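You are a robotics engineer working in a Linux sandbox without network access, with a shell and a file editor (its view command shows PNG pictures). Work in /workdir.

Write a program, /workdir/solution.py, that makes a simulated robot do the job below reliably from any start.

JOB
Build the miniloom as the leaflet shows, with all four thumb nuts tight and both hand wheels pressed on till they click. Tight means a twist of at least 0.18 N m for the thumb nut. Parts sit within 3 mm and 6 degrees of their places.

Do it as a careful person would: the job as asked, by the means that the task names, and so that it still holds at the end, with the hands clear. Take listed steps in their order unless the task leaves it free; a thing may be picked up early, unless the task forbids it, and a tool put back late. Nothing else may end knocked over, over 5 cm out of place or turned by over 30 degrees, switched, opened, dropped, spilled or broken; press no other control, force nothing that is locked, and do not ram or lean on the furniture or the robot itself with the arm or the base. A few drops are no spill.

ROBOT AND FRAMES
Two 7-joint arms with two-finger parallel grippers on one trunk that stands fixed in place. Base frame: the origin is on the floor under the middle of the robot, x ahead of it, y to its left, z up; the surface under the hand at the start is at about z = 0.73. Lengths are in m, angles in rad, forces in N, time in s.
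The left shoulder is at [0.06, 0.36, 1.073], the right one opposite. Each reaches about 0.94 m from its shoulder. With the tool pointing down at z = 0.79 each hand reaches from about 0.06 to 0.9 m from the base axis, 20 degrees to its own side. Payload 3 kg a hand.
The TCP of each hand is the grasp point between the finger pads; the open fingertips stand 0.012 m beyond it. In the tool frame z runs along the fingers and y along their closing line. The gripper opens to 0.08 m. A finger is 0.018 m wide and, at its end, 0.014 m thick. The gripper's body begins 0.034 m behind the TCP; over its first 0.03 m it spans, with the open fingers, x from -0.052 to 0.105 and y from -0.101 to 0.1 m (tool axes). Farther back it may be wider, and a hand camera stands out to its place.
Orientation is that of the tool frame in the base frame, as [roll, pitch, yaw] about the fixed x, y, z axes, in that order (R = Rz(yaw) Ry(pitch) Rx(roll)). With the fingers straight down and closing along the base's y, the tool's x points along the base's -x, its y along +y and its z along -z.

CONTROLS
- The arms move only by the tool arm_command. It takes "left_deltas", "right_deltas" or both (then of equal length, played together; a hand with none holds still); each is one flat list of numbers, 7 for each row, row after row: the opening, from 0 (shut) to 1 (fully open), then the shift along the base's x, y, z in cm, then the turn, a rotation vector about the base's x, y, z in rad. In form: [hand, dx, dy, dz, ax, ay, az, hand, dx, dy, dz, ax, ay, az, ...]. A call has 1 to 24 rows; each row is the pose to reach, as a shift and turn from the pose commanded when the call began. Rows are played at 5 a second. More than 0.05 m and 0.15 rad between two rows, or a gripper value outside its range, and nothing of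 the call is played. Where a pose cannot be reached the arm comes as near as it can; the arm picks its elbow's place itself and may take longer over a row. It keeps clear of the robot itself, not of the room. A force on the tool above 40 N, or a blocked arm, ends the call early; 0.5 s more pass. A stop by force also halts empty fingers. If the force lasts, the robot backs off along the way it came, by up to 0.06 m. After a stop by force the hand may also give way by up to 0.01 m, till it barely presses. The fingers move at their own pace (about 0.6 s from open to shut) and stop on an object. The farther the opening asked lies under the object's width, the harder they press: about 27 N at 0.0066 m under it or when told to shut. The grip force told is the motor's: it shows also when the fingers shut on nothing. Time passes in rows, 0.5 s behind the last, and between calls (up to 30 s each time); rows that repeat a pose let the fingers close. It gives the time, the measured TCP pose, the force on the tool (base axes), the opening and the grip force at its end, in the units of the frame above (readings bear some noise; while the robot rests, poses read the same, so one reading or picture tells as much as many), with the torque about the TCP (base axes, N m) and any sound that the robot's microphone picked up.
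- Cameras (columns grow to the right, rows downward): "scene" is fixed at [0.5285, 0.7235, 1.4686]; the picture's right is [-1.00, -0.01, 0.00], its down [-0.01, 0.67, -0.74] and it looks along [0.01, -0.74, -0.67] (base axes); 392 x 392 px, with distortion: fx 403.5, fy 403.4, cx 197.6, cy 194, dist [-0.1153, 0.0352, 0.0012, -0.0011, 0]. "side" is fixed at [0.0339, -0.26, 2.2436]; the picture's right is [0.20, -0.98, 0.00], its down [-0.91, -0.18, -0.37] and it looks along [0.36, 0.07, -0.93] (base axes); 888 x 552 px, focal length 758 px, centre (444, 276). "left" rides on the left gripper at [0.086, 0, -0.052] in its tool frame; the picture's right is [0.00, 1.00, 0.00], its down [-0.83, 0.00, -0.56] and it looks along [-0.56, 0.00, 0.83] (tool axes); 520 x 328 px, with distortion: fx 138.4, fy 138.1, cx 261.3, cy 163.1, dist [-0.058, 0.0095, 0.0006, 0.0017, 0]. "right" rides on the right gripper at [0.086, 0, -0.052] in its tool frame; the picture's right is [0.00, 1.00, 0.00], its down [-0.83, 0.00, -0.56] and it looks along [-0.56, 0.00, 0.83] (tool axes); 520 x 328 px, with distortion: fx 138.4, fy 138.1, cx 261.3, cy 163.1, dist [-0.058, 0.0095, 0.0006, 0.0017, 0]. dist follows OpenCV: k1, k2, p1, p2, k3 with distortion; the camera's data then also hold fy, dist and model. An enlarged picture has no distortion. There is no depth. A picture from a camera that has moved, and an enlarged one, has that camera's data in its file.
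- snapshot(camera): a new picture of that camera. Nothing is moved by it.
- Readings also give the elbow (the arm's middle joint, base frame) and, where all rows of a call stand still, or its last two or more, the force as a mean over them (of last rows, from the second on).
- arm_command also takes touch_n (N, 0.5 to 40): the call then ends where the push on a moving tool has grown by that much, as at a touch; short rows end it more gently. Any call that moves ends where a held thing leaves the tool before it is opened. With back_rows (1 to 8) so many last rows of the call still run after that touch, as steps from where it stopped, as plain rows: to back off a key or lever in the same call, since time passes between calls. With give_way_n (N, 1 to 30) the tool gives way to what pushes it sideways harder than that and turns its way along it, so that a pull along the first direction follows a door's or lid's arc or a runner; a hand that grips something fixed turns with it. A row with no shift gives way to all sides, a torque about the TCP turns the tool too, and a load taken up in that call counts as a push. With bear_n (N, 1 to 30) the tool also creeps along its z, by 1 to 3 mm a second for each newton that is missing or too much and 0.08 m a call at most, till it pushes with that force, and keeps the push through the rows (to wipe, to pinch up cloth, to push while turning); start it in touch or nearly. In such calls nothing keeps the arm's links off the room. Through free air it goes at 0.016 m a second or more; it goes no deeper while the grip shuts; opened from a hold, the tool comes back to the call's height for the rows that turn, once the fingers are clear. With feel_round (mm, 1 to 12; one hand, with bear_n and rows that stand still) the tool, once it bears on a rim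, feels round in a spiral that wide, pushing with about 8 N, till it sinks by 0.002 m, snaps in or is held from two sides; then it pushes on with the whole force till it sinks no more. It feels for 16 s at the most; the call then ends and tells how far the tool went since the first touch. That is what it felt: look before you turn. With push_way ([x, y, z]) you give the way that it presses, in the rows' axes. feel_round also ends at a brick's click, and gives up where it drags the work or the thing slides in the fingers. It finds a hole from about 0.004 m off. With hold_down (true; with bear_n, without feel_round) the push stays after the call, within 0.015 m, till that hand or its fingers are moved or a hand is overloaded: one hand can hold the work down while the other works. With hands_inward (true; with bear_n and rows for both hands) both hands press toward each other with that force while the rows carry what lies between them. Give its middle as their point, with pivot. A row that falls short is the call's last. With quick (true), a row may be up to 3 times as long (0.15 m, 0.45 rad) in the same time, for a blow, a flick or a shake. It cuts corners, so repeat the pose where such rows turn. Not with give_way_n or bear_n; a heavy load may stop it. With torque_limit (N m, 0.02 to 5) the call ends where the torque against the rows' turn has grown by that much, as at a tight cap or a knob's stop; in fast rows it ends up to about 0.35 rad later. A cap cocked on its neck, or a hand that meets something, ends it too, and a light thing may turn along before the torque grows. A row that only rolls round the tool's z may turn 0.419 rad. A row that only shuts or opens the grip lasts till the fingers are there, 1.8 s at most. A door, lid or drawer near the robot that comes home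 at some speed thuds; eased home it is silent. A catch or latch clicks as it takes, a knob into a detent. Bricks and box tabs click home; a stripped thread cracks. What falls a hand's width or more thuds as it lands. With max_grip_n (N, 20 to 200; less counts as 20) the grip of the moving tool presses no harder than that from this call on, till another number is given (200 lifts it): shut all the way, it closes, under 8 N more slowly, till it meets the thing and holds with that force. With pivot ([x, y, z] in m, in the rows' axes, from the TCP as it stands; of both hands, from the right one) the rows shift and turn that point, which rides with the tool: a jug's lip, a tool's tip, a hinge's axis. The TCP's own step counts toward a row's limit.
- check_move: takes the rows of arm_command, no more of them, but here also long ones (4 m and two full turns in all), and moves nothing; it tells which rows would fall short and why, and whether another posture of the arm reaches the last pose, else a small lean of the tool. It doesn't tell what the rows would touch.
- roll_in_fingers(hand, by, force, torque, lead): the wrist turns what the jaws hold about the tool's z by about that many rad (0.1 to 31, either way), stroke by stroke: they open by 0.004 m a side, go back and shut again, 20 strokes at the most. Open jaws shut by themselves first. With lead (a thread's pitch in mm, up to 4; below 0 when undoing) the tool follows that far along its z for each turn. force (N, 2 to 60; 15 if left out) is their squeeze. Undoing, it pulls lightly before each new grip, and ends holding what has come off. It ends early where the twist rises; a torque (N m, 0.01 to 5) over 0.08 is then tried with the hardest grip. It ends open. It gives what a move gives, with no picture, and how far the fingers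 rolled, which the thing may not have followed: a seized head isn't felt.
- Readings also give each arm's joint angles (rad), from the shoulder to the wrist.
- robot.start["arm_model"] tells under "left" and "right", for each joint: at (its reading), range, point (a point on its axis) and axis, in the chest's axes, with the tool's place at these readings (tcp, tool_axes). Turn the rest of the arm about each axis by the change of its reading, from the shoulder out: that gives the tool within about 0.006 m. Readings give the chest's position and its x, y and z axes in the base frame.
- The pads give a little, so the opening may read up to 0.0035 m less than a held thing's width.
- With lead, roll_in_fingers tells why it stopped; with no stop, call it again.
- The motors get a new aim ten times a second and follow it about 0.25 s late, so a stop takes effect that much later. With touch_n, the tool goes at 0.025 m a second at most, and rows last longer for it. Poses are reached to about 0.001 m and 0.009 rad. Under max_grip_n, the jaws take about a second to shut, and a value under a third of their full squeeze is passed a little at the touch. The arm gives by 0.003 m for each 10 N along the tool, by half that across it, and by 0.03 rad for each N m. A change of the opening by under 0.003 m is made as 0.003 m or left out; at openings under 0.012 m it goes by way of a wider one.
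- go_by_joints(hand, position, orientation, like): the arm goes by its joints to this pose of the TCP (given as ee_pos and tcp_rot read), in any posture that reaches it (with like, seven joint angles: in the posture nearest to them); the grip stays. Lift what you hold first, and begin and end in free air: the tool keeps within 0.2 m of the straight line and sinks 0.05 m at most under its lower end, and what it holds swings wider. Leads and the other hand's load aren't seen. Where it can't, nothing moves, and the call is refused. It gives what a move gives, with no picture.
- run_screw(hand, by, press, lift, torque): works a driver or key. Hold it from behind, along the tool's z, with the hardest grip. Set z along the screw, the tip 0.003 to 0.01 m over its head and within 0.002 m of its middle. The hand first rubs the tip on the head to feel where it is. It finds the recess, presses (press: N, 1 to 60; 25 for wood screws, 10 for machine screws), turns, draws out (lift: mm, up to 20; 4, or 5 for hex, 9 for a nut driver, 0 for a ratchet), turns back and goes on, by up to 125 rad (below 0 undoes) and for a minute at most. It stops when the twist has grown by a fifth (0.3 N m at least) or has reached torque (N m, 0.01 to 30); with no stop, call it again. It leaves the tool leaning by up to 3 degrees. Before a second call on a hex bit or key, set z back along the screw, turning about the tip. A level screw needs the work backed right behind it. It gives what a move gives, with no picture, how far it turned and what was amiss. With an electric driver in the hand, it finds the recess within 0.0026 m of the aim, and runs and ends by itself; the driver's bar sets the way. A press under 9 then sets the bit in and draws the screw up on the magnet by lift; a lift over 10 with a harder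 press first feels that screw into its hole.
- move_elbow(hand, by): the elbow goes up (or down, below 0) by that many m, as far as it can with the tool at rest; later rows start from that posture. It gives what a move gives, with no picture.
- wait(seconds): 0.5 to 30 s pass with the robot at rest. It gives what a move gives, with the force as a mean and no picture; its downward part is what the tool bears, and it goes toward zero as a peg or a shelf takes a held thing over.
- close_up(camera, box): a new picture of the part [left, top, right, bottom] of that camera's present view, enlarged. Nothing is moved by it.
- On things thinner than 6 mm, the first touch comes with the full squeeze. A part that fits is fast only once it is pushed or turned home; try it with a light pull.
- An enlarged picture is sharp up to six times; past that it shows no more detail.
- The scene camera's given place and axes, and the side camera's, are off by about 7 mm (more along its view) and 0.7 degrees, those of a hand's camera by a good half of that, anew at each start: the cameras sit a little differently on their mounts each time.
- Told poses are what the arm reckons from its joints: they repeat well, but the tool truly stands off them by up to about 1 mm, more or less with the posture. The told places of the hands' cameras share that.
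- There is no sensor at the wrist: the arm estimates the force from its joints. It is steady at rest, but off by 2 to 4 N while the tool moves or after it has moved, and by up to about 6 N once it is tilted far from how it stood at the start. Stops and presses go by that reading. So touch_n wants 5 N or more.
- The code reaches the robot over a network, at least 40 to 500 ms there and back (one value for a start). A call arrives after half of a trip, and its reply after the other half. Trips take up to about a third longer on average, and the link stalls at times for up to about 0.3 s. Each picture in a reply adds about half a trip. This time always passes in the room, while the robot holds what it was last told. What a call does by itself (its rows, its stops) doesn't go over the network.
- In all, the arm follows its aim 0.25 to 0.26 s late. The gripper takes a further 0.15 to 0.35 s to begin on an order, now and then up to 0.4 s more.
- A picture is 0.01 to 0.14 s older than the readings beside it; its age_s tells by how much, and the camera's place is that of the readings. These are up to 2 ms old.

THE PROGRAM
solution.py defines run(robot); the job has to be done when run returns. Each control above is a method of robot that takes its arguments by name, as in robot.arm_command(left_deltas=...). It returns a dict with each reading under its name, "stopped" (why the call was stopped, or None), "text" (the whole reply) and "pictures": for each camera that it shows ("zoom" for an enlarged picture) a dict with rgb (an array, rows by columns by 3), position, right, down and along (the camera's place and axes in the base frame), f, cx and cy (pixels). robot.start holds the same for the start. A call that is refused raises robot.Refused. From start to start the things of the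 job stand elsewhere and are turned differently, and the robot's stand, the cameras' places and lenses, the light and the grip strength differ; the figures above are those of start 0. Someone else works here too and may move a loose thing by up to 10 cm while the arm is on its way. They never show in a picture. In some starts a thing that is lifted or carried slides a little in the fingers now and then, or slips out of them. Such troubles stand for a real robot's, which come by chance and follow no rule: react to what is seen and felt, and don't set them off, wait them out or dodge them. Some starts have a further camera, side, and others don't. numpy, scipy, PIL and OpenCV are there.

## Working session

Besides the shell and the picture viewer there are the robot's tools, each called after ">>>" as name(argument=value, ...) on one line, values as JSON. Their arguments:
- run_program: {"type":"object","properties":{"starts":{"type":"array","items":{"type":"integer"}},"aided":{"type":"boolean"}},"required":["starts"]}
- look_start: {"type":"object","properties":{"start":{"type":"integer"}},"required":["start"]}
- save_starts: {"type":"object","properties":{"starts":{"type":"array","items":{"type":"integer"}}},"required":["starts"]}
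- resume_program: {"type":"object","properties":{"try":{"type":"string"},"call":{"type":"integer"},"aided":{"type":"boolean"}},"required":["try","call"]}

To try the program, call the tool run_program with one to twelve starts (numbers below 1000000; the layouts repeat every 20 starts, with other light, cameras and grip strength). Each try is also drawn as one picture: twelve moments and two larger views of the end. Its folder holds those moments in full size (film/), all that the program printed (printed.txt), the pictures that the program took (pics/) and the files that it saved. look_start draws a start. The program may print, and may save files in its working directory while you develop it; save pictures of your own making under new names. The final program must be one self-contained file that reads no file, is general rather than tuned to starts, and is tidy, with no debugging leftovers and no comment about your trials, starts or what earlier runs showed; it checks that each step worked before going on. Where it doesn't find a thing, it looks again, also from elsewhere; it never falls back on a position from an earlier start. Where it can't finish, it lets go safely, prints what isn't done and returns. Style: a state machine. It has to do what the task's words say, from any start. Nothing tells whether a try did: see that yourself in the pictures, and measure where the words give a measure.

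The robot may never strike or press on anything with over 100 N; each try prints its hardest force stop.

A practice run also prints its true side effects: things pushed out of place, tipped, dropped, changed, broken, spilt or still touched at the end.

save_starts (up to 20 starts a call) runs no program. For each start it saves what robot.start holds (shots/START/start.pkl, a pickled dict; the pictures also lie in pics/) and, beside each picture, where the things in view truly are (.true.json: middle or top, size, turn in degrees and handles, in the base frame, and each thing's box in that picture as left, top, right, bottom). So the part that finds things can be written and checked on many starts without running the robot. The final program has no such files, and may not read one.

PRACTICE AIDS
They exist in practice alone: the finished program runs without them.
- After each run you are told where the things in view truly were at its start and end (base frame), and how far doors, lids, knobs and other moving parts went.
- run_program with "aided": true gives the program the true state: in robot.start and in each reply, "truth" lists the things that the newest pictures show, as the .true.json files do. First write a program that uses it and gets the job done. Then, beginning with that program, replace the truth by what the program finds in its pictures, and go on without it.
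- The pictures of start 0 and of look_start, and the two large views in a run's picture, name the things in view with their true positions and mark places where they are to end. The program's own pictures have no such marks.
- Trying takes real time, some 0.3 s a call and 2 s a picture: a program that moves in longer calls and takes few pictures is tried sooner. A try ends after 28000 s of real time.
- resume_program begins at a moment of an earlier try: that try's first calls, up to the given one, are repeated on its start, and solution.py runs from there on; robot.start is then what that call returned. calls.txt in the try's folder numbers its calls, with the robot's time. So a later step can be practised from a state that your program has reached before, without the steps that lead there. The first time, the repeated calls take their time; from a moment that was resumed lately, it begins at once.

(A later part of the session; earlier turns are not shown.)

>>> run_program(starts=[487,480,451,442,485,478,450,479,463,492,493,494])

```text
start 487: the program ran to its end; ended at 1838 s after 914 calls; force stops 2, the hardest at 44 N; side effects: none; picture: runs/054_start487/film.png
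truly, at the start (base frame, m): side frame middle [0.43, 0.145, 0.79], turned -90.0 degrees; keeper strip middle [0.508, 0.194, 0.735], turned 92.0 degrees; cross rail middle [0.434, 0.257, 0.736], turned 4.0 degrees; loom beam middle [0.469, 0.327, 0.743], turned -78.0 degrees; heddle block middle [0.25, 0.292, 0.76], turned -166.0 degrees; side frame middle [0.43, -0.215, 0.79], turned -90.0 degrees; keeper strip middle [0.4, -0.265, 0.735], turned -87.0 degrees; cross rail middle [0.413, -0.536, 0.736], turned 164.0 degrees; loom beam middle [0.438, -0.385, 0.743], turned -91.0 degrees; heddle block middle [0.393, -0.324, 0.76], turned 170.0 degrees; stretcher middle [0.473, 0.394, 0.745], turned 2.0 degrees; small heddle middle [0.43, -0.438, 0.773], turned 0.0 degrees; thumb nut middle [0.23, 0.075, 0.736], turned 68.0 degrees; thumb nut middle [0.305, 0.104, 0.736], turned -80.0 degrees; hand wheel middle [0.25, 0.34, 0.761], turned 90.0 degrees; thumb nut middle [0.215, -0.219, 0.736], turned 29.0 degrees
truly, at the end (base frame, m): side frame middle [0.395, 0.057, 0.794], turned -88.0 degrees; keeper strip middle [0.395, 0.057, 0.821], turned -88.0 degrees; cross rail middle [0.29, -0.037, 0.832], turned -88.0 degrees; loom beam middle [0.334, -0.041, 0.795], turned 2.0 degrees; heddle block middle [0.304, 0.234, 0.76], turned -90.0 degrees; side frame middle [0.402, -0.122, 0.794], turned -88.0 degrees; keeper strip middle [0.403, -0.122, 0.821], turned 92.0 degrees; cross rail middle [0.507, -0.028, 0.832], turned 92.0 degrees; loom beam middle [0.464, -0.035, 0.795], turned 2.0 degrees; heddle block middle [0.393, -0.324, 0.76], turned 170.0 degrees; stretcher middle [0.399, -0.032, 0.775], turned 92.0 degrees; small heddle middle [0.35, -0.43, 0.772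], turned 0.0 degrees; thumb nut middle [0.294, -0.126, 0.844], turned 150.0 degrees; thumb nut middle [0.51, -0.118, 0.844], turned 154.0 degrees; hand wheel middle [0.467, -0.139, 0.795], turned 2.0 degrees; thumb nut middle [0.287, 0.053, 0.844], turned 107.0 degrees
sight: stopped in row 9 (right hand): the held thing left the tool; the commanded pose is now the measured one
search: stopped in row 5 (right hand): the force on the tool passed its limit at 40 N (the readings are from after the stop); the commanded pose is now the measured one
not fitted: wheel, block, block, heddle

start 480: the program ran to its end; ended at 1594 s after 821 calls; force stops 0; side effects: none; picture: runs/054_start480/film.png
truly, at the start (base frame, m): side frame middle [0.68, 0.045, 0.79], turned -90.0 degrees; keeper strip middle [0.691, 0.092, 0.735], turned -87.0 degrees; cross rail middle [0.703, 0.141, 0.736], turned 1.0 degrees; loom beam middle [0.703, 0.22, 0.743], turned -97.0 degrees; heddle block middle [0.602, 0.313, 0.76], turned -46.0 degrees; side frame middle [0.68, -0.315, 0.79], turned -90.0 degrees; keeper strip middle [0.657, -0.391, 0.735], turned 79.0 degrees; cross rail middle [0.752, -0.667, 0.736], turned 151.0 degrees; loom beam middle [0.679, -0.475, 0.743], turned -101.0 degrees; heddle block middle [0.505, -0.469, 0.76], turned 53.0 degrees; stretcher middle [0.68, 0.268, 0.747], turned 0.0 degrees; small heddle middle [0.68, -0.538, 0.773], turned 0.0 degrees; thumb nut middle [0.473, -0.066, 0.736], turned -161.0 degrees; thumb nut middle [0.481, -0.122, 0.736], turned -179.0 degrees; hand wheel middle [0.5, 0.24, 0.761], turned 90.0 degrees; thumb nut middle [0.498, -0.61, 0.736], turned -148.0 degrees
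truly, at the end (base frame, m): side frame middle [0.657, -0.034, 0.794], turned -92.0 degrees; keeper strip middle [0.658, -0.034, 0.821], turned 88.0 degrees; cross rail middle [0.547, -0.121, 0.832], turned -92.0 degrees; loom beam middle [0.59, -0.127, 0.795], turned -2.0 degrees; heddle block middle [0.657, -0.034, 0.847], turned -92.0 degrees; side frame middle [0.652, -0.213, 0.794], turned -92.0 degrees; keeper strip middle [0.652, -0.214, 0.821], turned 88.0 degrees; cross rail middle [0.762, -0.127, 0.832], turned -92.0 degrees; loom beam middle [0.719, -0.131, 0.795], turned -2.0 degrees; heddle block middle [0.652, -0.213, 0.847], turned 88.0 degrees; stretcher middle [0.655, -0.124, 0.775], turned -92.0 degrees; small heddle middle [0.655, -0.123, 0.841], turned 88.0 degrees; thumb nut middle [0.76, -0.217, 0.844], turned -60.0 degrees; thumb nut middle [0.765, -0.037, 0.844], turned -76.0 degrees; hand wheel middle [0.716, -0.234, 0.795], turned 178.0 degrees; thumb nut middle [0.549, -0.03, 0.844], turned 150.0 degrees
sight: stopped in row 15 (right hand): the held thing left the tool; the commanded pose is now the measured one
The miniloom is built.

start 451: the program ran to its end; ended at 2023 s after 882 calls; force stops 0; side effects: none; picture: runs/054_start451/film.png
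truly, at the start (base frame, m): side frame middle [0.68, 0.095, 0.79], turned -90.0 degrees; keeper strip middle [0.672, 0.148, 0.735], turned -88.0 degrees; cross rail middle [0.698, 0.194, 0.736], turned 0.0 degrees; loom beam middle [0.692, 0.267, 0.743], turned -88.0 degrees; heddle block middle [0.45, 0.378, 0.76], turned -12.0 degrees; side frame middle [0.68, -0.265, 0.79], turned -90.0 degrees; keeper strip middle [0.661, -0.311, 0.735], turned -94.0 degrees; cross rail middle [0.679, -0.357, 0.736], turned 0.0 degrees; loom beam middle [0.625, -0.4, 0.743], turned -90.0 degrees; heddle block middle [0.465, -0.179, 0.76], turned -48.0 degrees; stretcher middle [0.619, 0.359, 0.745], turned -159.0 degrees; small heddle middle [0.68, -0.488, 0.773], turned 0.0 degrees; thumb nut middle [0.479, -0.052, 0.736], turned 163.0 degrees; thumb nut middle [0.51, 0.21, 0.736], turned 45.0 degrees; hand wheel middle [0.5, 0.29, 0.761], turned 90.0 degrees; thumb nut middle [0.485, 0.041, 0.736], turned 14.0 degrees
truly, at the end (base frame, m): side frame middle [0.652, 0.012, 0.794], turned -90.0 degrees; keeper strip middle [0.652, 0.012, 0.821], turned -90.0 degrees; cross rail middle [0.759, -0.079, 0.832], turned -90.0 degrees; loom beam middle [0.587, -0.084, 0.795], turned 0.0 degrees; heddle block middle [0.652, 0.012, 0.847], turned 90.0 degrees; side frame middle [0.652, -0.168, 0.794], turned -90.0 degrees; keeper strip middle [0.653, -0.168, 0.821], turned 90.0 degrees; cross rail middle [0.545, -0.078, 0.832], turned 90.0 degrees; loom beam middle [0.717, -0.084, 0.795], turned 0.0 degrees; heddle block middle [0.653, -0.168, 0.847], turned 90.0 degrees; stretcher middle [0.652, -0.078, 0.775], turned 90.0 degrees; small heddle middle [0.653, -0.077, 0.841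], turned 90.0 degrees; thumb nut middle [0.76, -0.168, 0.844], turned -153.0 degrees; thumb nut middle [0.544, 0.012, 0.844], turned -124.0 degrees; hand wheel middle [0.587, -0.187, 0.795], turned 178.0 degrees; thumb nut middle [0.76, 0.012, 0.844], turned -128.0 degrees
sight: stopped in row 3 (left hand): the held thing left the tool; the commanded pose is now the measured one
The miniloom is built.

start 442: the program ran to its end; ended at 3920 s after 1531 calls; force stops 0; side effects: none; picture: runs/054_start442/film.png
truly, at the start (base frame, m): side frame middle [0.53, 0.045, 0.79], turned -90.0 degrees; keeper strip middle [0.508, 0.103, 0.735], turned -83.0 degrees; cross rail middle [0.592, 0.158, 0.736], turned -1.0 degrees; loom beam middle [0.5, 0.217, 0.743], turned -88.0 degrees; heddle block middle [0.388, 0.3, 0.76], turned -155.0 degrees; side frame middle [0.53, -0.315, 0.79], turned -90.0 degrees; keeper strip middle [0.442, -0.361, 0.735], turned -89.0 degrees; cross rail middle [0.485, -0.419, 0.736], turned 174.0 degrees; loom beam middle [0.524, -0.48, 0.743], turned -90.0 degrees; heddle block middle [0.343, -0.152, 0.76], turned 164.0 degrees; stretcher middle [0.53, 0.268, 0.747], turned 0.0 degrees; small heddle middle [0.53, -0.538, 0.773], turned 0.0 degrees; thumb nut middle [0.319, 0.113, 0.736], turned -13.0 degrees; thumb nut middle [0.332, -0.038, 0.736], turned -44.0 degrees; hand wheel middle [0.35, 0.24, 0.761], turned 90.0 degrees; thumb nut middle [0.689, -0.433, 0.736], turned -17.0 degrees
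truly, at the end (base frame, m): side frame middle [0.504, -0.04, 0.794], turned -89.0 degrees; keeper strip middle [0.503, -0.04, 0.821], turned -89.0 degrees; cross rail middle [0.613, -0.128, 0.832], turned -90.0 degrees; loom beam middle [0.44, -0.137, 0.795], turned 1.0 degrees; heddle block middle [0.506, -0.22, 0.847], turned -89.0 degrees; side frame middle [0.507, -0.219, 0.794], turned -89.0 degrees; keeper strip middle [0.506, -0.22, 0.821], turned -89.0 degrees; cross rail middle [0.398, -0.132, 0.832], turned -89.0 degrees; loom beam middle [0.57, -0.134, 0.795], turned 1.0 degrees; heddle block middle [0.503, -0.04, 0.847], turned -89.0 degrees; stretcher middle [0.506, -0.13, 0.775], turned -89.0 degrees; small heddle middle [0.505, -0.129, 0.841], turned -89.0 degrees; thumb nut middle [0.396, -0.041, 0.844], turned 101.0 degrees; thumb nut middle [0.612, -0.038, 0.844], turned 102.0 degrees; hand wheel middle [0.572, -0.237, 0.795], turned -179.0 degrees; thumb nut middle [0.615, -0.218, 0.844], turned 147.0 degrees
grasp: the nut is not in the fingers
sight: stopped in row 3 (right hand): the held thing left the tool; the commanded pose is now the measured one
carry: stopped in row 22 (left hand): the held thing left the tool; the commanded pose is now the measured one
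insert: the nut does not take the thread
sight: stopped in row 9 (right hand): the held thing left the tool; the commanded pose is now the measured one
lift: stopped in row 6 (right hand): the held thing left the tool; the commanded pose is now the measured one
check: the block is not where it was put
check: the heddle is not where it was put
retry: the block does not go in
retry: the block does not go in
retry: the block does not go in
retry: the block does not go in
retry: the block has turned too far in the fingers
check: the block is not where it was put
lay_down: the heddle had to be laid down
lay_down: the block had to be laid down
The miniloom is built.

start 485: the program ran to its end; ended at 1779 s after 819 calls; force stops 0; side effects: none; picture: runs/054_start485/film.png
truly, at the start (base frame, m): side frame middle [0.68, 0.095, 0.79], turned -90.0 degrees; keeper strip middle [0.631, 0.149, 0.735], turned -91.0 degrees; cross rail middle [0.707, 0.193, 0.736], turned 0.0 degrees; loom beam middle [0.689, 0.266, 0.743], turned -92.0 degrees; heddle block middle [0.469, -0.102, 0.76], turned 28.0 degrees; side frame middle [0.68, -0.265, 0.79], turned -90.0 degrees; keeper strip middle [0.68, -0.32, 0.735], turned -90.0 degrees; cross rail middle [0.661, -0.359, 0.736], turned -1.0 degrees; loom beam middle [0.647, -0.424, 0.743], turned -91.0 degrees; heddle block middle [0.485, -0.335, 0.76], turned -156.0 degrees; stretcher middle [0.641, 0.348, 0.745], turned -1.0 degrees; small heddle middle [0.68, -0.488, 0.773], turned 0.0 degrees; thumb nut middle [0.502, 0.345, 0.736], turned -152.0 degrees; thumb nut middle [0.473, 0.21, 0.736], turned 110.0 degrees; hand wheel middle [0.5, 0.29, 0.761], turned 90.0 degrees; thumb nut middle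 [0.625, -0.59, 0.736], turned -114.0 degrees
truly, at the end (base frame, m): side frame middle [0.656, 0.016, 0.794], turned -90.0 degrees; keeper strip middle [0.655, 0.016, 0.821], turned -89.0 degrees; cross rail middle [0.765, -0.073, 0.832], turned -89.0 degrees; loom beam middle [0.592, -0.08, 0.795], turned 1.0 degrees; heddle block middle [0.655, 0.016, 0.847], turned 90.0 degrees; side frame middle [0.657, -0.163, 0.794], turned -90.0 degrees; keeper strip middle [0.657, -0.164, 0.821], turned 91.0 degrees; cross rail middle [0.548, -0.075, 0.832], turned 91.0 degrees; loom beam middle [0.722, -0.078, 0.795], turned 1.0 degrees; heddle block middle [0.657, -0.164, 0.847], turned 90.0 degrees; stretcher middle [0.657, -0.074, 0.775], turned -89.0 degrees; small heddle middle [0.656, -0.073, 0.841], turned 91.0 degrees; thumb nut middle [0.764, 0.017, 0.844], turned 25.0 degrees; thumb nut middle [0.548, 0.016, 0.844], turned 84.0 degrees; hand wheel middle [0.723, -0.182, 0.795], turned 1.0 degrees; thumb nut middle [0.765, -0.162, 0.844], turned 25.0 degrees
The miniloom is built.

start 478: the program ran to its end; ended at 1567 s after 872 calls; force stops 0; side effects: none; picture: runs/054_start478/film.png
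truly, at the start (base frame, m): side frame middle [0.68, 0.145, 0.79], turned -90.0 degrees; keeper strip middle [0.707, 0.204, 0.735], turned -92.0 degrees; cross rail middle [0.718, 0.11, 0.736], turned -179.0 degrees; loom beam middle [0.617, 0.261, 0.743], turned -84.0 degrees; heddle block middle [0.47, -0.048, 0.76], turned 155.0 degrees; side frame middle [0.68, -0.215, 0.79], turned -90.0 degrees; keeper strip middle [0.656, -0.276, 0.735], turned -88.0 degrees; cross rail middle [0.68, -0.318, 0.736], turned 0.0 degrees; loom beam middle [0.66, -0.366, 0.743], turned -92.0 degrees; heddle block middle [0.597, -0.58, 0.76], turned 76.0 degrees; stretcher middle [0.699, 0.413, 0.745], turned -5.0 degrees; small heddle middle [0.68, -0.438, 0.773], turned 0.0 degrees; thumb nut middle [0.479, 0.081, 0.736], turned 47.0 degrees; thumb nut middle [0.623, 0.33, 0.736], turned -48.0 degrees; hand wheel middle [0.5, 0.34, 0.761], turned 90.0 degrees; thumb nut middle [0.679, -0.494, 0.736], turned 144.0 degrees
truly, at the end (base frame, m): side frame middle [0.649, -0.125, 0.794], turned -90.0 degrees; keeper strip middle [0.651, 0.055, 0.821], turned -90.0 degrees; cross rail middle [0.757, -0.036, 0.832], turned -90.0 degrees; loom beam middle [0.585, -0.04, 0.795], turned 0.0 degrees; heddle block middle [0.651, 0.055, 0.847], turned 89.0 degrees; side frame middle [0.651, 0.055, 0.794], turned -90.0 degrees; keeper strip middle [0.65, -0.125, 0.821], turned 89.0 degrees; cross rail middle [0.542, -0.034, 0.832], turned 90.0 degrees; loom beam middle [0.714, -0.041, 0.795], turned -1.0 degrees; heddle block middle [0.65, -0.125, 0.847], turned 89.0 degrees; stretcher middle [0.65, -0.035, 0.775], turned -90.0 degrees; small heddle middle [0.651, -0.034, 0.841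], turned 89.0 degrees; thumb nut middle [0.759, 0.054, 0.844], turned 38.0 degrees; thumb nut middle [0.543, 0.056, 0.844], turned -168.0 degrees; hand wheel middle [0.713, -0.144, 0.795], turned -1.0 degrees; thumb nut middle [0.757, -0.125, 0.844], turned 140.0 degrees
retry: the nut does not go in
retry: the nut does not go in
The miniloom is built.

start 450: the program ran to its end; ended at 1747 s after 797 calls; force stops 0; side effects: none; picture: runs/054_start450/film.png
truly, at the start (base frame, m): side frame middle [0.58, 0.145, 0.79], turned -90.0 degrees; keeper strip middle [0.583, 0.212, 0.735], turned -90.0 degrees; cross rail middle [0.615, 0.267, 0.736], turned 0.0 degrees; loom beam middle [0.552, 0.315, 0.743], turned -88.0 degrees; heddle block middle [0.379, -0.091, 0.76], turned 168.0 degrees; side frame middle [0.58, -0.215, 0.79], turned -90.0 degrees; keeper strip middle [0.676, -0.359, 0.735], turned -85.0 degrees; cross rail middle [0.537, -0.538, 0.736], turned 9.0 degrees; loom beam middle [0.577, -0.271, 0.743], turned -94.0 degrees; heddle block middle [0.367, 0.073, 0.76], turned -131.0 degrees; stretcher middle [0.58, 0.368, 0.747], turned 0.0 degrees; small heddle middle [0.58, -0.438, 0.773], turned 0.0 degrees; thumb nut middle [0.41, 0.225, 0.736], turned 123.0 degrees; thumb nut middle [0.541, 0.408, 0.736], turned -115.0 degrees; hand wheel middle [0.4, 0.34, 0.761], turned 90.0 degrees; thumb nut middle [0.413, -0.174, 0.736], turned -177.0 degrees
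truly, at the end (base frame, m): side frame middle [0.554, 0.057, 0.794], turned -90.0 degrees; keeper strip middle [0.555, 0.057, 0.821], turned -89.0 degrees; cross rail middle [0.448, -0.033, 0.832], turned -90.0 degrees; loom beam middle [0.62, -0.038, 0.795], turned 0.0 degrees; heddle block middle [0.556, -0.123, 0.847], turned -89.0 degrees; side frame middle [0.556, -0.123, 0.794], turned -89.0 degrees; keeper strip middle [0.556, -0.123, 0.821], turned 90.0 degrees; cross rail middle [0.662, -0.031, 0.832], turned 91.0 degrees; loom beam middle [0.49, -0.041, 0.795], turned 1.0 degrees; heddle block middle [0.554, 0.057, 0.847], turned 91.0 degrees; stretcher middle [0.555, -0.033, 0.775], turned -89.0 degrees; small heddle middle [0.555, -0.032, 0.841], turned 91.0 degrees; thumb nut middle [0.446, 0.056, 0.844], turned 148.0 degrees; thumb nut middle [0.662, 0.058, 0.844], turned -164.0 degrees; hand wheel middle [0.492, -0.144, 0.795], turned 1.0 degrees; thumb nut middle [0.664, -0.122, 0.844], turned 73.0 degrees
lift: stopped in row 4 (left hand): the held thing left the tool; the commanded pose is now the measured one
The miniloom is built.

start 479: the program ran to its end; ended at 1626 s after 824 calls; force stops 0; side effects: none; picture: runs/054_start479/film.png
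truly, at the start (base frame, m): side frame middle [0.63, 0.145, 0.79], turned -90.0 degrees; keeper strip middle [0.637, 0.221, 0.735], turned -89.0 degrees; cross rail middle [0.586, 0.268, 0.736], turned 0.0 degrees; loom beam middle [0.66, 0.316, 0.743], turned -93.0 degrees; heddle block middle [0.504, 0.108, 0.76], turned 101.0 degrees; side frame middle [0.63, -0.215, 0.79], turned -90.0 degrees; keeper strip middle [0.583, -0.263, 0.735], turned -90.0 degrees; cross rail middle [0.65, -0.32, 0.736], turned 0.0 degrees; loom beam middle [0.619, -0.377, 0.743], turned -83.0 degrees; heddle block middle [0.406, -0.223, 0.76], turned -127.0 degrees; stretcher middle [0.602, 0.409, 0.745], turned 18.0 degrees; small heddle middle [0.63, -0.438, 0.773], turned 0.0 degrees; thumb nut middle [0.512, 0.324, 0.736], turned 34.0 degrees; thumb nut middle [0.401, 0.137, 0.736], turned -15.0 degrees; hand wheel middle [0.45, 0.34, 0.761], turned 90.0 degrees; thumb nut middle [0.476, -0.548, 0.736], turned -50.0 degrees
truly, at the end (base frame, m): side frame middle [0.605, 0.062, 0.794], turned -90.0 degrees; keeper strip middle [0.605, 0.062, 0.821], turned -90.0 degrees; cross rail middle [0.497, -0.026, 0.832], turned -91.0 degrees; loom beam middle [0.539, -0.034, 0.795], turned 0.0 degrees; heddle block middle [0.605, 0.062, 0.847], turned 90.0 degrees; side frame middle [0.604, -0.117, 0.794], turned -90.0 degrees; keeper strip middle [0.604, -0.117, 0.821], turned -91.0 degrees; cross rail middle [0.713, -0.027, 0.832], turned 90.0 degrees; loom beam middle [0.67, -0.033, 0.795], turned 0.0 degrees; heddle block middle [0.604, -0.117, 0.847], turned 90.0 degrees; stretcher middle [0.605, -0.027, 0.775], turned 90.0 degrees; small heddle middle [0.604, -0.028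, 0.841], turned 90.0 degrees; thumb nut middle [0.713, 0.062, 0.844], turned -25.0 degrees; thumb nut middle [0.497, 0.063, 0.844], turned -107.0 degrees; hand wheel middle [0.539, -0.137, 0.795], turned 180.0 degrees; thumb nut middle [0.496, -0.117, 0.844], turned -21.0 degrees
The miniloom is built.

start 463: the program ran to its end; ended at 1810 s after 881 calls; force stops 0; side effects: none; picture: runs/054_start463/film.png
truly, at the start (base frame, m): side frame middle [0.43, 0.245, 0.79], turned -90.0 degrees; keeper strip middle [0.423, 0.294, 0.735], turned -88.0 degrees; cross rail middle [0.42, 0.349, 0.736], turned 2.0 degrees; loom beam middle [0.524, 0.418, 0.743], turned -87.0 degrees; heddle block middle [0.229, 0.077, 0.76], turned -54.0 degrees; side frame middle [0.43, -0.115, 0.79], turned -90.0 degrees; keeper strip middle [0.389, -0.168, 0.735], turned -91.0 degrees; cross rail middle [0.383, -0.217, 0.736], turned -7.0 degrees; loom beam middle [0.524, -0.287, 0.743], turned -90.0 degrees; heddle block middle [0.245, -0.237, 0.76], turned -139.0 degrees; stretcher middle [0.43, 0.468, 0.747], turned 0.0 degrees; small heddle middle [0.43, -0.338, 0.773], turned 0.0 degrees; thumb nut middle [0.226, 0.2, 0.736], turned 171.0 degrees; thumb nut middle [0.26, 0.314, 0.736], turned 122.0 degrees; hand wheel middle [0.25, 0.44, 0.761], turned 90.0 degrees; thumb nut middle [0.326, -0.284, 0.736], turned 105.0 degrees
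truly, at the end (base frame, m): side frame middle [0.404, 0.159, 0.794], turned -91.0 degrees; keeper strip middle [0.403, 0.159, 0.821], turned 89.0 degrees; cross rail middle [0.296, 0.071, 0.832], turned -90.0 degrees; loom beam middle [0.339, 0.063, 0.795], turned 0.0 degrees; heddle block middle [0.404, 0.159, 0.847], turned -90.0 degrees; side frame middle [0.403, -0.02, 0.794], turned -90.0 degrees; keeper strip middle [0.403, -0.019, 0.821], turned 90.0 degrees; cross rail middle [0.512, 0.069, 0.832], turned 90.0 degrees; loom beam middle [0.468, 0.063, 0.795], turned -1.0 degrees; heddle block middle [0.404, -0.019, 0.847], turned -91.0 degrees; stretcher middle [0.403, 0.069, 0.775], turned -90.0 degrees; small heddle middle [0.404, 0.069, 0.841], turned 90.0 degrees; thumb nut middle [0.296, 0.16, 0.844], turned -108.0 degrees; thumb nut middle [0.295, -0.019, 0.844], turned 10.0 degrees; hand wheel middle [0.338, -0.04, 0.795], turned 0.0 degrees; thumb nut middle [0.512, 0.158, 0.844], turned 156.0 degrees
sight: stopped in row 4 (left hand): the held thing left the tool; the commanded pose is now the measured one
sight: stopped in row 4 (right hand): the held thing left the tool; the commanded pose is now the measured one
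sight: stopped in row 4 (left hand): the held thing left the tool; the commanded pose is now the measured one
The miniloom is built.

start 492: the program ran to its end; ended at 1778 s after 940 calls; force stops 0; side effects: none; picture: runs/054_start492/film.png
truly, at the start (base frame, m): side frame middle [0.58, 0.095, 0.79], turned -90.0 degrees; keeper strip middle [0.559, 0.06, 0.735], turned 91.0 degrees; cross rail middle [0.613, 0.17, 0.736], turned -2.0 degrees; loom beam middle [0.602, 0.26, 0.743], turned -86.0 degrees; heddle block middle [0.378, -0.124, 0.76], turned -59.0 degrees; side frame middle [0.58, -0.265, 0.79], turned -90.0 degrees; keeper strip middle [0.477, -0.323, 0.735], turned -86.0 degrees; cross rail middle [0.601, -0.376, 0.736], turned -3.0 degrees; loom beam middle [0.572, -0.431, 0.743], turned -92.0 degrees; heddle block middle [0.446, -0.627, 0.76], turned -92.0 degrees; stretcher middle [0.58, 0.318, 0.747], turned 0.0 degrees; small heddle middle [0.58, -0.488, 0.773], turned 0.0 degrees; thumb nut middle [0.389, 0.341, 0.736], turned 172.0 degrees; thumb nut middle [0.407, 0.214, 0.736], turned -112.0 degrees; hand wheel middle [0.4, 0.29, 0.761], turned 90.0 degrees; thumb nut middle [0.594, -0.571, 0.736], turned 2.0 degrees
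truly, at the end (base frame, m): side frame middle [0.553, -0.177, 0.794], turned -91.0 degrees; keeper strip middle [0.556, 0.003, 0.821], turned 89.0 degrees; cross rail middle [0.447, -0.086, 0.832], turned -91.0 degrees; loom beam middle [0.489, -0.092, 0.795], turned 0.0 degrees; heddle block middle [0.556, 0.003, 0.847], turned -91.0 degrees; side frame middle [0.555, 0.003, 0.794], turned -91.0 degrees; keeper strip middle [0.554, -0.177, 0.821], turned -91.0 degrees; cross rail middle [0.662, -0.088, 0.832], turned 89.0 degrees; loom beam middle [0.62, -0.093, 0.795], turned -1.0 degrees; heddle block middle [0.553, -0.177, 0.847], turned 89.0 degrees; stretcher middle [0.555, -0.088, 0.775], turned -91.0 degrees; small heddle middle [0.555, -0.087, 0.841], turned 89.0 degrees; thumb nut middle [0.663, 0.001, 0.844], turned -129.0 degrees; thumb nut middle [0.447, 0.004, 0.844], turned -118.0 degrees; hand wheel middle [0.618, -0.197, 0.795], turned -1.0 degrees; thumb nut middle [0.445, -0.176, 0.844], turned -12.0 degrees
carry: stopped in row 5 (left hand): the held thing left the tool; the commanded pose is now the measured one
grasp: the hand touched something over the keeper
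lay_down: the keeper had to be laid down
sight: stopped in row 21 (left hand): the held thing left the tool; the commanded pose is now the measured one
sight: stopped in row 5 (left hand): the held thing left the tool; the commanded pose is now the measured one
The miniloom is built.

start 493: the program ran to its end; ended at 1513 s after 802 calls; force stops 0; side effects: none; picture: runs/054_start493/film.png
truly, at the start (base frame, m): side frame middle [0.58, 0.145, 0.79], turned -90.0 degrees; keeper strip middle [0.562, 0.204, 0.735], turned -87.0 degrees; cross rail middle [0.577, 0.251, 0.736], turned 0.0 degrees; loom beam middle [0.643, 0.304, 0.743], turned -95.0 degrees; heddle block middle [0.473, 0.108, 0.76], turned 80.0 degrees; side frame middle [0.58, -0.215, 0.79], turned -90.0 degrees; keeper strip middle [0.609, -0.269, 0.735], turned -94.0 degrees; cross rail middle [0.597, -0.322, 0.736], turned 2.0 degrees; loom beam middle [0.565, -0.384, 0.743], turned -91.0 degrees; heddle block middle [0.383, -0.122, 0.76], turned -178.0 degrees; stretcher middle [0.568, 0.424, 0.745], turned -164.0 degrees; small heddle middle [0.58, -0.438, 0.773], turned 0.0 degrees; thumb nut middle [0.419, 0.249, 0.736], turned 15.0 degrees; thumb nut middle [0.377, 0.068, 0.736], turned -65.0 degrees; hand wheel middle [0.4, 0.34, 0.761], turned 90.0 degrees; thumb nut middle [0.398, -0.357, 0.736], turned -17.0 degrees
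truly, at the end (base frame, m): side frame middle [0.554, 0.06, 0.794], turned -89.0 degrees; keeper strip middle [0.554, 0.06, 0.821], turned -88.0 degrees; cross rail middle [0.448, -0.033, 0.832], turned -89.0 degrees; loom beam middle [0.491, -0.038, 0.795], turned 2.0 degrees; heddle block middle [0.554, 0.06, 0.847], turned 91.0 degrees; side frame middle [0.558, -0.12, 0.794], turned -89.0 degrees; keeper strip middle [0.558, -0.121, 0.821], turned 91.0 degrees; cross rail middle [0.664, -0.028, 0.832], turned -89.0 degrees; loom beam middle [0.621, -0.034, 0.795], turned 1.0 degrees; heddle block middle [0.558, -0.121, 0.847], turned -89.0 degrees; stretcher middle [0.556, -0.031, 0.775], turned 91.0 degrees; small heddle middle [0.556, -0.029, 0.841], turned 91.0 degrees; thumb nut middle [0.446, 0.057, 0.844], turned -157.0 degrees; thumb nut middle [0.662, 0.062, 0.844], turned -15.0 degrees; hand wheel middle [0.623, -0.137, 0.795], turned -179.0 degrees; thumb nut middle [0.45, -0.123, 0.844], turned -16.0 degrees
The miniloom is built.

start 494: the program ran to its end; ended at 1790 s after 817 calls; force stops 0; side effects: none; picture: runs/054_start494/film.png
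truly, at the start (base frame, m): side frame middle [0.58, 0.095, 0.79], turned -90.0 degrees; keeper strip middle [0.64, 0.147, 0.735], turned 97.0 degrees; cross rail middle [0.564, 0.207, 0.736], turned 1.0 degrees; loom beam middle [0.546, 0.27, 0.743], turned -100.0 degrees; heddle block middle [0.424, 0.208, 0.76], turned 121.0 degrees; side frame middle [0.58, -0.265, 0.79], turned -90.0 degrees; keeper strip middle [0.566, -0.553, 0.735], turned 97.0 degrees; cross rail middle [0.7, -0.36, 0.736], turned 12.0 degrees; loom beam middle [0.576, -0.437, 0.743], turned -90.0 degrees; heddle block middle [0.429, -0.412, 0.76], turned 163.0 degrees; stretcher middle [0.495, 0.337, 0.745], turned 4.0 degrees; small heddle middle [0.58, -0.488, 0.773], turned 0.0 degrees; thumb nut middle [0.374, -0.037, 0.736], turned -151.0 degrees; thumb nut middle [0.361, 0.33, 0.736], turned 111.0 degrees; hand wheel middle [0.4, 0.29, 0.761], turned 90.0 degrees; thumb nut middle [0.416, -0.323, 0.736], turned 57.0 degrees
truly, at the end (base frame, m): side frame middle [0.558, 0.018, 0.794], turned -92.0 degrees; keeper strip middle [0.558, 0.018, 0.821], turned -92.0 degrees; cross rail middle [0.664, -0.075, 0.832], turned -92.0 degrees; loom beam middle [0.49, -0.076, 0.795], turned -1.0 degrees; heddle block middle [0.558, 0.018, 0.847], turned 88.0 degrees; side frame middle [0.553, -0.161, 0.794], turned -92.0 degrees; keeper strip middle [0.553, -0.162, 0.821], turned -92.0 degrees; cross rail middle [0.447, -0.069, 0.832], turned 88.0 degrees; loom beam middle [0.62, -0.079, 0.795], turned -2.0 degrees; heddle block middle [0.553, -0.162, 0.847], turned -92.0 degrees; stretcher middle [0.555, -0.072, 0.775], turned -92.0 degrees; small heddle middle [0.556, -0.072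, 0.841], turned 88.0 degrees; thumb nut middle [0.661, -0.164, 0.844], turned -99.0 degrees; thumb nut middle [0.666, 0.015, 0.844], turned -157.0 degrees; hand wheel middle [0.488, -0.179, 0.795], turned -1.0 degrees; thumb nut middle [0.445, -0.158, 0.844], turned 86.0 degrees
sight: stopped in row 7 (left hand): the held thing left the tool; the commanded pose is now the measured one
The miniloom is built.
```

```bash
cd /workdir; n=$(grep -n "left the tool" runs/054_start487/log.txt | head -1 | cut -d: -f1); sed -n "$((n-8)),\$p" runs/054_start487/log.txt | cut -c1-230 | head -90
```

```text
262 t530 r520 plan 
262 t530 r520 approach == right rail mid -60 pitch 0 cost 2.1 from [8.0, -501.0, -14.0] to [101.0, 5.0, 83.0] 
268 t545 r527 inspect  q [-0.2, 0.3, -0.3, 2.5, 0.2, 0.3, -3.5]
   locate rail [0.94, 0.99, 0.91] [-0.0, 0.1, 0.1, 0.0, 0.0, 0.2]
269 t545 r528 grasp 
272 t553 r532 lift 
273 t555 r534 carry 
273 t555 r534 sight short -76.4 err [-38.3, -463.1, 0.0, 2.3, -2.6, 1244.8] F [0.9, 0.0, -1.6] w 23.5
   stop: stopped in row 9 (right hand): the held thing left the tool; the commanded pose is now the measured one
      at [-32.1, -380.3, 50.2]
   heard: heard: thud
274 t557 r536 recover  q [-0.3, -0.0, 0.1, 2.6, 0.0, 0.5, -2.9]
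276 t561 r538 unbend 
276 t561 r538 plan 
276 t561 r538 search 
   reach: right hand out of reach, approached as far as the arm can: row 1
   cand rail False [0.92, 0.92, 0.91] [422.0, -481.0, 736.0] [0.0, -0.0, 1.0]
   MISSING [] 0
287 t581 r554 plan 
287 t581 r554 approach == right rail mid -60 pitch 0 cost 1.8 from [17.0, -446.0, -14.0] to [101.0, 5.0, 83.0] 
292 t592 r559 inspect  q [-0.3, 0.2, 0.0, 2.6, 0.0, 0.3, -3.2]
   locate rail [0.95, 0.99, 0.87] [-0.4, 0.1, 0.0, 0.0, 0.0, 1.7]
293 t592 r559 grasp 
296 t600 r564 lift 
297 t602 r566 carry 
297 t602 r566 sight short -76.2 err [-28.8, -405.3, 0.0, -0.4, 2.4, 1299.8] F [1.1, 0.5, -0.5] w 23.5
   held [0.93, 0.92] 111 [-0.2, 0.1, 0.3, 0.0, 0.1, 0.9]
   loom [0.9, 0.89] 460 [-6.7, 0.8, -0.0, 1.3, 1.0, 41.9]
300 t608 r573 align short 47.1 err [-0.8, 0.3, 0.0, 3.3, 4.7, 1.0] F [0.5, -1.1, 0.2] w 23.5
   held [0.94, 0.92] 109 [-0.3, -0.0, 0.1, 0.0, 2.0, 0.2]
   loom [0.89, 0.87] 815 [-6.7, 0.9, 0.0, 1.5, 1.3, 42.6]
303 t612 r577 thread short 27.6 err [0.0, 0.3, 0.0, -3.6, -2.0, -1.9] F [0.5, 0.4, -0.4] w 23.5 q [0.2, 0.3, 0.3, 2.3, -0.2, 0.6, -0.9]
   held [0.95, 0.93] 112 [0.1, 0.1, 0.4, 0.0, 2.4, -0.8]
306 t620 r608 release short -0.1 err [0.4, -0.1, 0.0, 3.0, -0.7, 1.0] F [0.2, 0.1, 3.3] w 23.5
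308 t624 r612 check 
   loom [0.75, 0.6] 580 [-6.4, 0.6, -0.0, -0.8, 0.4, 39.9]
   locate rail [0.83, 0.98, 0.48] [0.1, -0.0, -0.0, -0.0, -0.0, 1.9]
309 t624 r613 unbend 
309 t624 r613 plan 
309 t624 r613 approach == left nut mid 0 pitch 0 cost 1.2 from [-190.0, -184.0, -14.0] to [-118.0, 86.0, 94.0] 
316 t641 r622 inspect  q [1.2, 0.5, 0.1, 2.0, -0.1, 0.6, -1.7]
   locate nut [0.88, 0.86, 0.98] [-0.6, 0.3, 0.0, -0.0, -0.0, 71.7]
   locate nut [0.67, 0.45, 0.98] [-3.4, 0.0, 0.1, 0.0, 0.0, 28.8]
   locate nut [0.67, 0.46, 0.98] [-3.1, 0.1, 0.1, 0.0, 0.0, 43.6]
   locate nut [0.88, 0.86, 0.98] [-0.0, 0.3, -0.0, -0.0, -0.0, 31.0]
318 t641 r623 grasp 
321 t649 r627 lift 
322 t651 r629 carry 
322 t651 r629 sight short -88.5 err [-72.5, -269.3, 0.0, -3.3, 1.7, -1563.7] F [0.5, -1.0, -1.1] w 25.1
   held [0.99, 0.96] 58 [2.1, -0.3, 1.4, 0.1, 3.8, 0.0]
   loom [0.93, 0.83] 488 [-6.6, 0.1, 0.6, -0.6, -0.3, 43.6]
325 t657 r635 align short 32.5 err [0.0, 2.8, 0.0, 4.7, -5.0, -0.3] F [0.5, -0.3, 0.8] w 24.8
   held [0.98, 0.95] 54 [-0.0, -0.1, 0.0, 0.0, 2.9, -0.0]
   loom [0.93, 0.86] 557 [-6.7, 0.1, 0.5, -0.9, -0.6, 43.4]
328 t661 r638 insert short 15.3 err [-0.2, -0.1, 0.0, -1.1, -5.9, -1.1] F [0.1, -1.1, -0.2] w 24.8 q [1.1, -0.1, -0.1, 2.8, -0.0, 0.4, -0.6]
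   stop: stopped in row 7 (left hand): the force on the tool changed by as much as was asked; the commanded pose now li
      at [-0.2, 0.3, 7.1]
329 t663 r645 screw short 7.1 err [-0.2, 0.3, 0.0, -2.4, 2.2, -0.2] F [0.0, -1.0, 1.4] w 24.8 h 7.1 proofs 0 roll -0.2 gf 25.9
332 t669 r665 regrip short 6.2 err [-0.0, 0.2, 0.0, 2.4, 2.7, -2591.2] F [-0.9, 0.0, 0.9] w 36.7 h 6.6 proofs 0 roll 2.4 gf 0.1
335 t673 r669 screw short 5.0 err [-0.3, 2.3, 0.0, 4.6, 1.5, 2189.0] F [-1.0, -0.8, 1.3] w 36.7 h 6.3 proofs 0 roll -2.4 gf 0.1
338 t680 r697 regrip short 4.0 err [-0.5, 2.1, 0.0, 1.2, -7.6, -2602.2] F [0.5, -1.7, 1.5] w 37.0 h 5.5 proofs 0 roll 2.4 gf 0.0
340 t684 r699 screw short 3.4 err [-0.7, 1.3, 0.0, 4.6, 13.7, 2208.0] F [0.2, 0.1, 0.5] w 37.0 h 5.5 proofs 0 roll -2.4 gf 0.1
343 t691 r729 regrip short 2.9 err [-0.6, 2.1, 0.0, 8.4, -15.1, -2577.1] F [-1.3, 0.1, 0.6] w 37.0 h 4.8 proofs 0 roll 2.4 gf 0.0
346 t696 r731 screw short 2.5 err [-0.4, 1.1, 0.0, 4.8, 10.9, 2208.0] F [-0.2, -0.9, 0.8] w 37.0 h 4.5 proofs 0 roll -2.4 gf 0.0
349 t702 r758 regrip short 1.6 err [-0.8, 1.4, 0.0, 9.6, -10.4, -2578.1] F [-0.2, -1.5, 0.1] w 37.3 h 3.7 proofs 0 roll 2.4 gf 0.0
351 t707 r760 screw short 1.9 err [-0.7, 1.6, 0.0, 1.3, 9.8, 2199.0] F [0.1, -0.7, 0.1] w 37.3 h 3.7 proofs 0 roll -2.4 gf 0.0
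354 t714 r786 regrip short 1.1 err [-0.6, 1.9, 0.0, 3.4, -9.7, -2584.2] F [-1.9, -1.8, 0.8] w 37.3 h 3.0 proofs 0 roll 2.4 gf 0.0
357 t718 r788 screw short 1.2 err [-0.7, 2.5, 0.0, -1.0, 10.8, 2212.0] F [0.0, 0.4, 1.2] w 37.3 h 2.8 proofs 0 roll -2.4 gf 0.1
360 t725 r816 regrip short -0.4 err [-0.6, 2.0, 0.0, 6.2, -4.5, -2584.2] F [-0.2, -0.6, 0.6] w 37.3 h 2.0 proofs 0 roll 2.4 gf 0.0
362 t730 r818 screw short 0.1 err [-0.5, 2.0, 0.0, 9.2, 11.7, 2206.0] F [-0.5, 0.2, 0.0] w 37.3 h 2.0 proofs 0 roll -2.4 gf 0.0
365 t736 r847 regrip short -0.7 err [-0.3, 1.8, 0.0, 2.8, -7.1, -2581.2] F [0.6, 0.9, 0.8] w 37.3 h 1.3 proofs 0 roll 2.4 gf 0.0
368 t741 r850 screw short -0.6 err [0.1, 2.0, 0.0, 3.7, 8.7, 2207.0] F [0.2, -0.4, -0.3] w 37.3 h 1.2 proofs 0 roll -2.4 gf 0.0
372 t753 r903 regrip short -1.6 err [-0.6, 2.0, 0.0, 7.1, -15.5, -2576.1] F [-1.6, -0.1, 0.2] w 37.0 h 0.6 proofs 0 roll 2.4 gf 0.0
374 t757 r905 screw short -0.9 err [-0.6, 2.8, 0.0, -4.3, 12.3, 2206.0] F [-0.4, 0.6, -1.0] w 37.0 h 0.6 proofs 0 roll -2.4 gf 0.1
   stop: stopped in row 20 (left hand): the torque grew by the amount asked; the commanded pose is now the measured one
      at [-0.6, 2.5, -1.0]
378 t770 r947 regrip short -2.0 err [-0.8, 2.6, 0.0, 8.0, 6.3, 766.8] F [0.1, 0.4, 0.4] w 37.0 h 0.4 proofs 0 roll -1.0 gf 0.1
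380 t772 r948 screw short -0.8 err [-0.7, 1.4, 0.0, 8.0, 6.3, 766.8] F [0.6, 0.4, 0.2] w 37.0 h 0.3 proofs 0 roll -1.0 gf 0.0
   stop: stopped in row 6 (left hand): the torque grew by the amount asked; the commanded pose is now the measured one
      at [-0.7, 1.6, -0.9]
384 t782 r973 regrip short -1.5 err [-0.7, 1.9, 0.0, 9.7, -0.2, -153.2] F [-0.3, 0.4, -0.1] w 37.0 h 0.3 proofs 1 roll -0.0 gf 0.1
385 t782 r974 screw short -1.4 err [-0.7, 1.9, 0.0, 9.7, -0.2, -153.2] F [-0.3, 0.1, -0.1] w 37.0 h 0.3 proofs 1 roll -0.0 gf 0.1
389 t795 r1006 regrip short -2.5 err [-0.4, 2.0, 0.0, 2.8, -7.1, -2591.2] F [-1.3, -0.4, 1.3] w 36.7 h 0.3 proofs 1 roll 2.4 gf 0.0
392 t800 r1009 screw short -2.1 err [-0.2, 1.6, 0.0, 6.9, 12.6, 2201.0] F [0.0, 0.1, 0.8] w 36.7 h 0.3 proofs 1 roll -2.4 gf 0.2
   stop: stopped in row 4 (left hand): the torque grew by the amount asked; the commanded pose is now the measured one
      at [-0.6, 1.8, -1.1]
396 t808 r1032 release short -1.5 err [-0.0, 1.8, 0.0, 10.1, 9.2, 1371.8] F [-0.5, -0.3, 0.0] w 37.0 h 0.3 proofs 2 roll -1.6 gf 0.1
398 t812 r1034 check 
   loom [0.84, 0.69] 536 [-7.0, 0.4, 0.3, -0.6, 0.1, 41.3]
399 t812 r1034 unbend 
```

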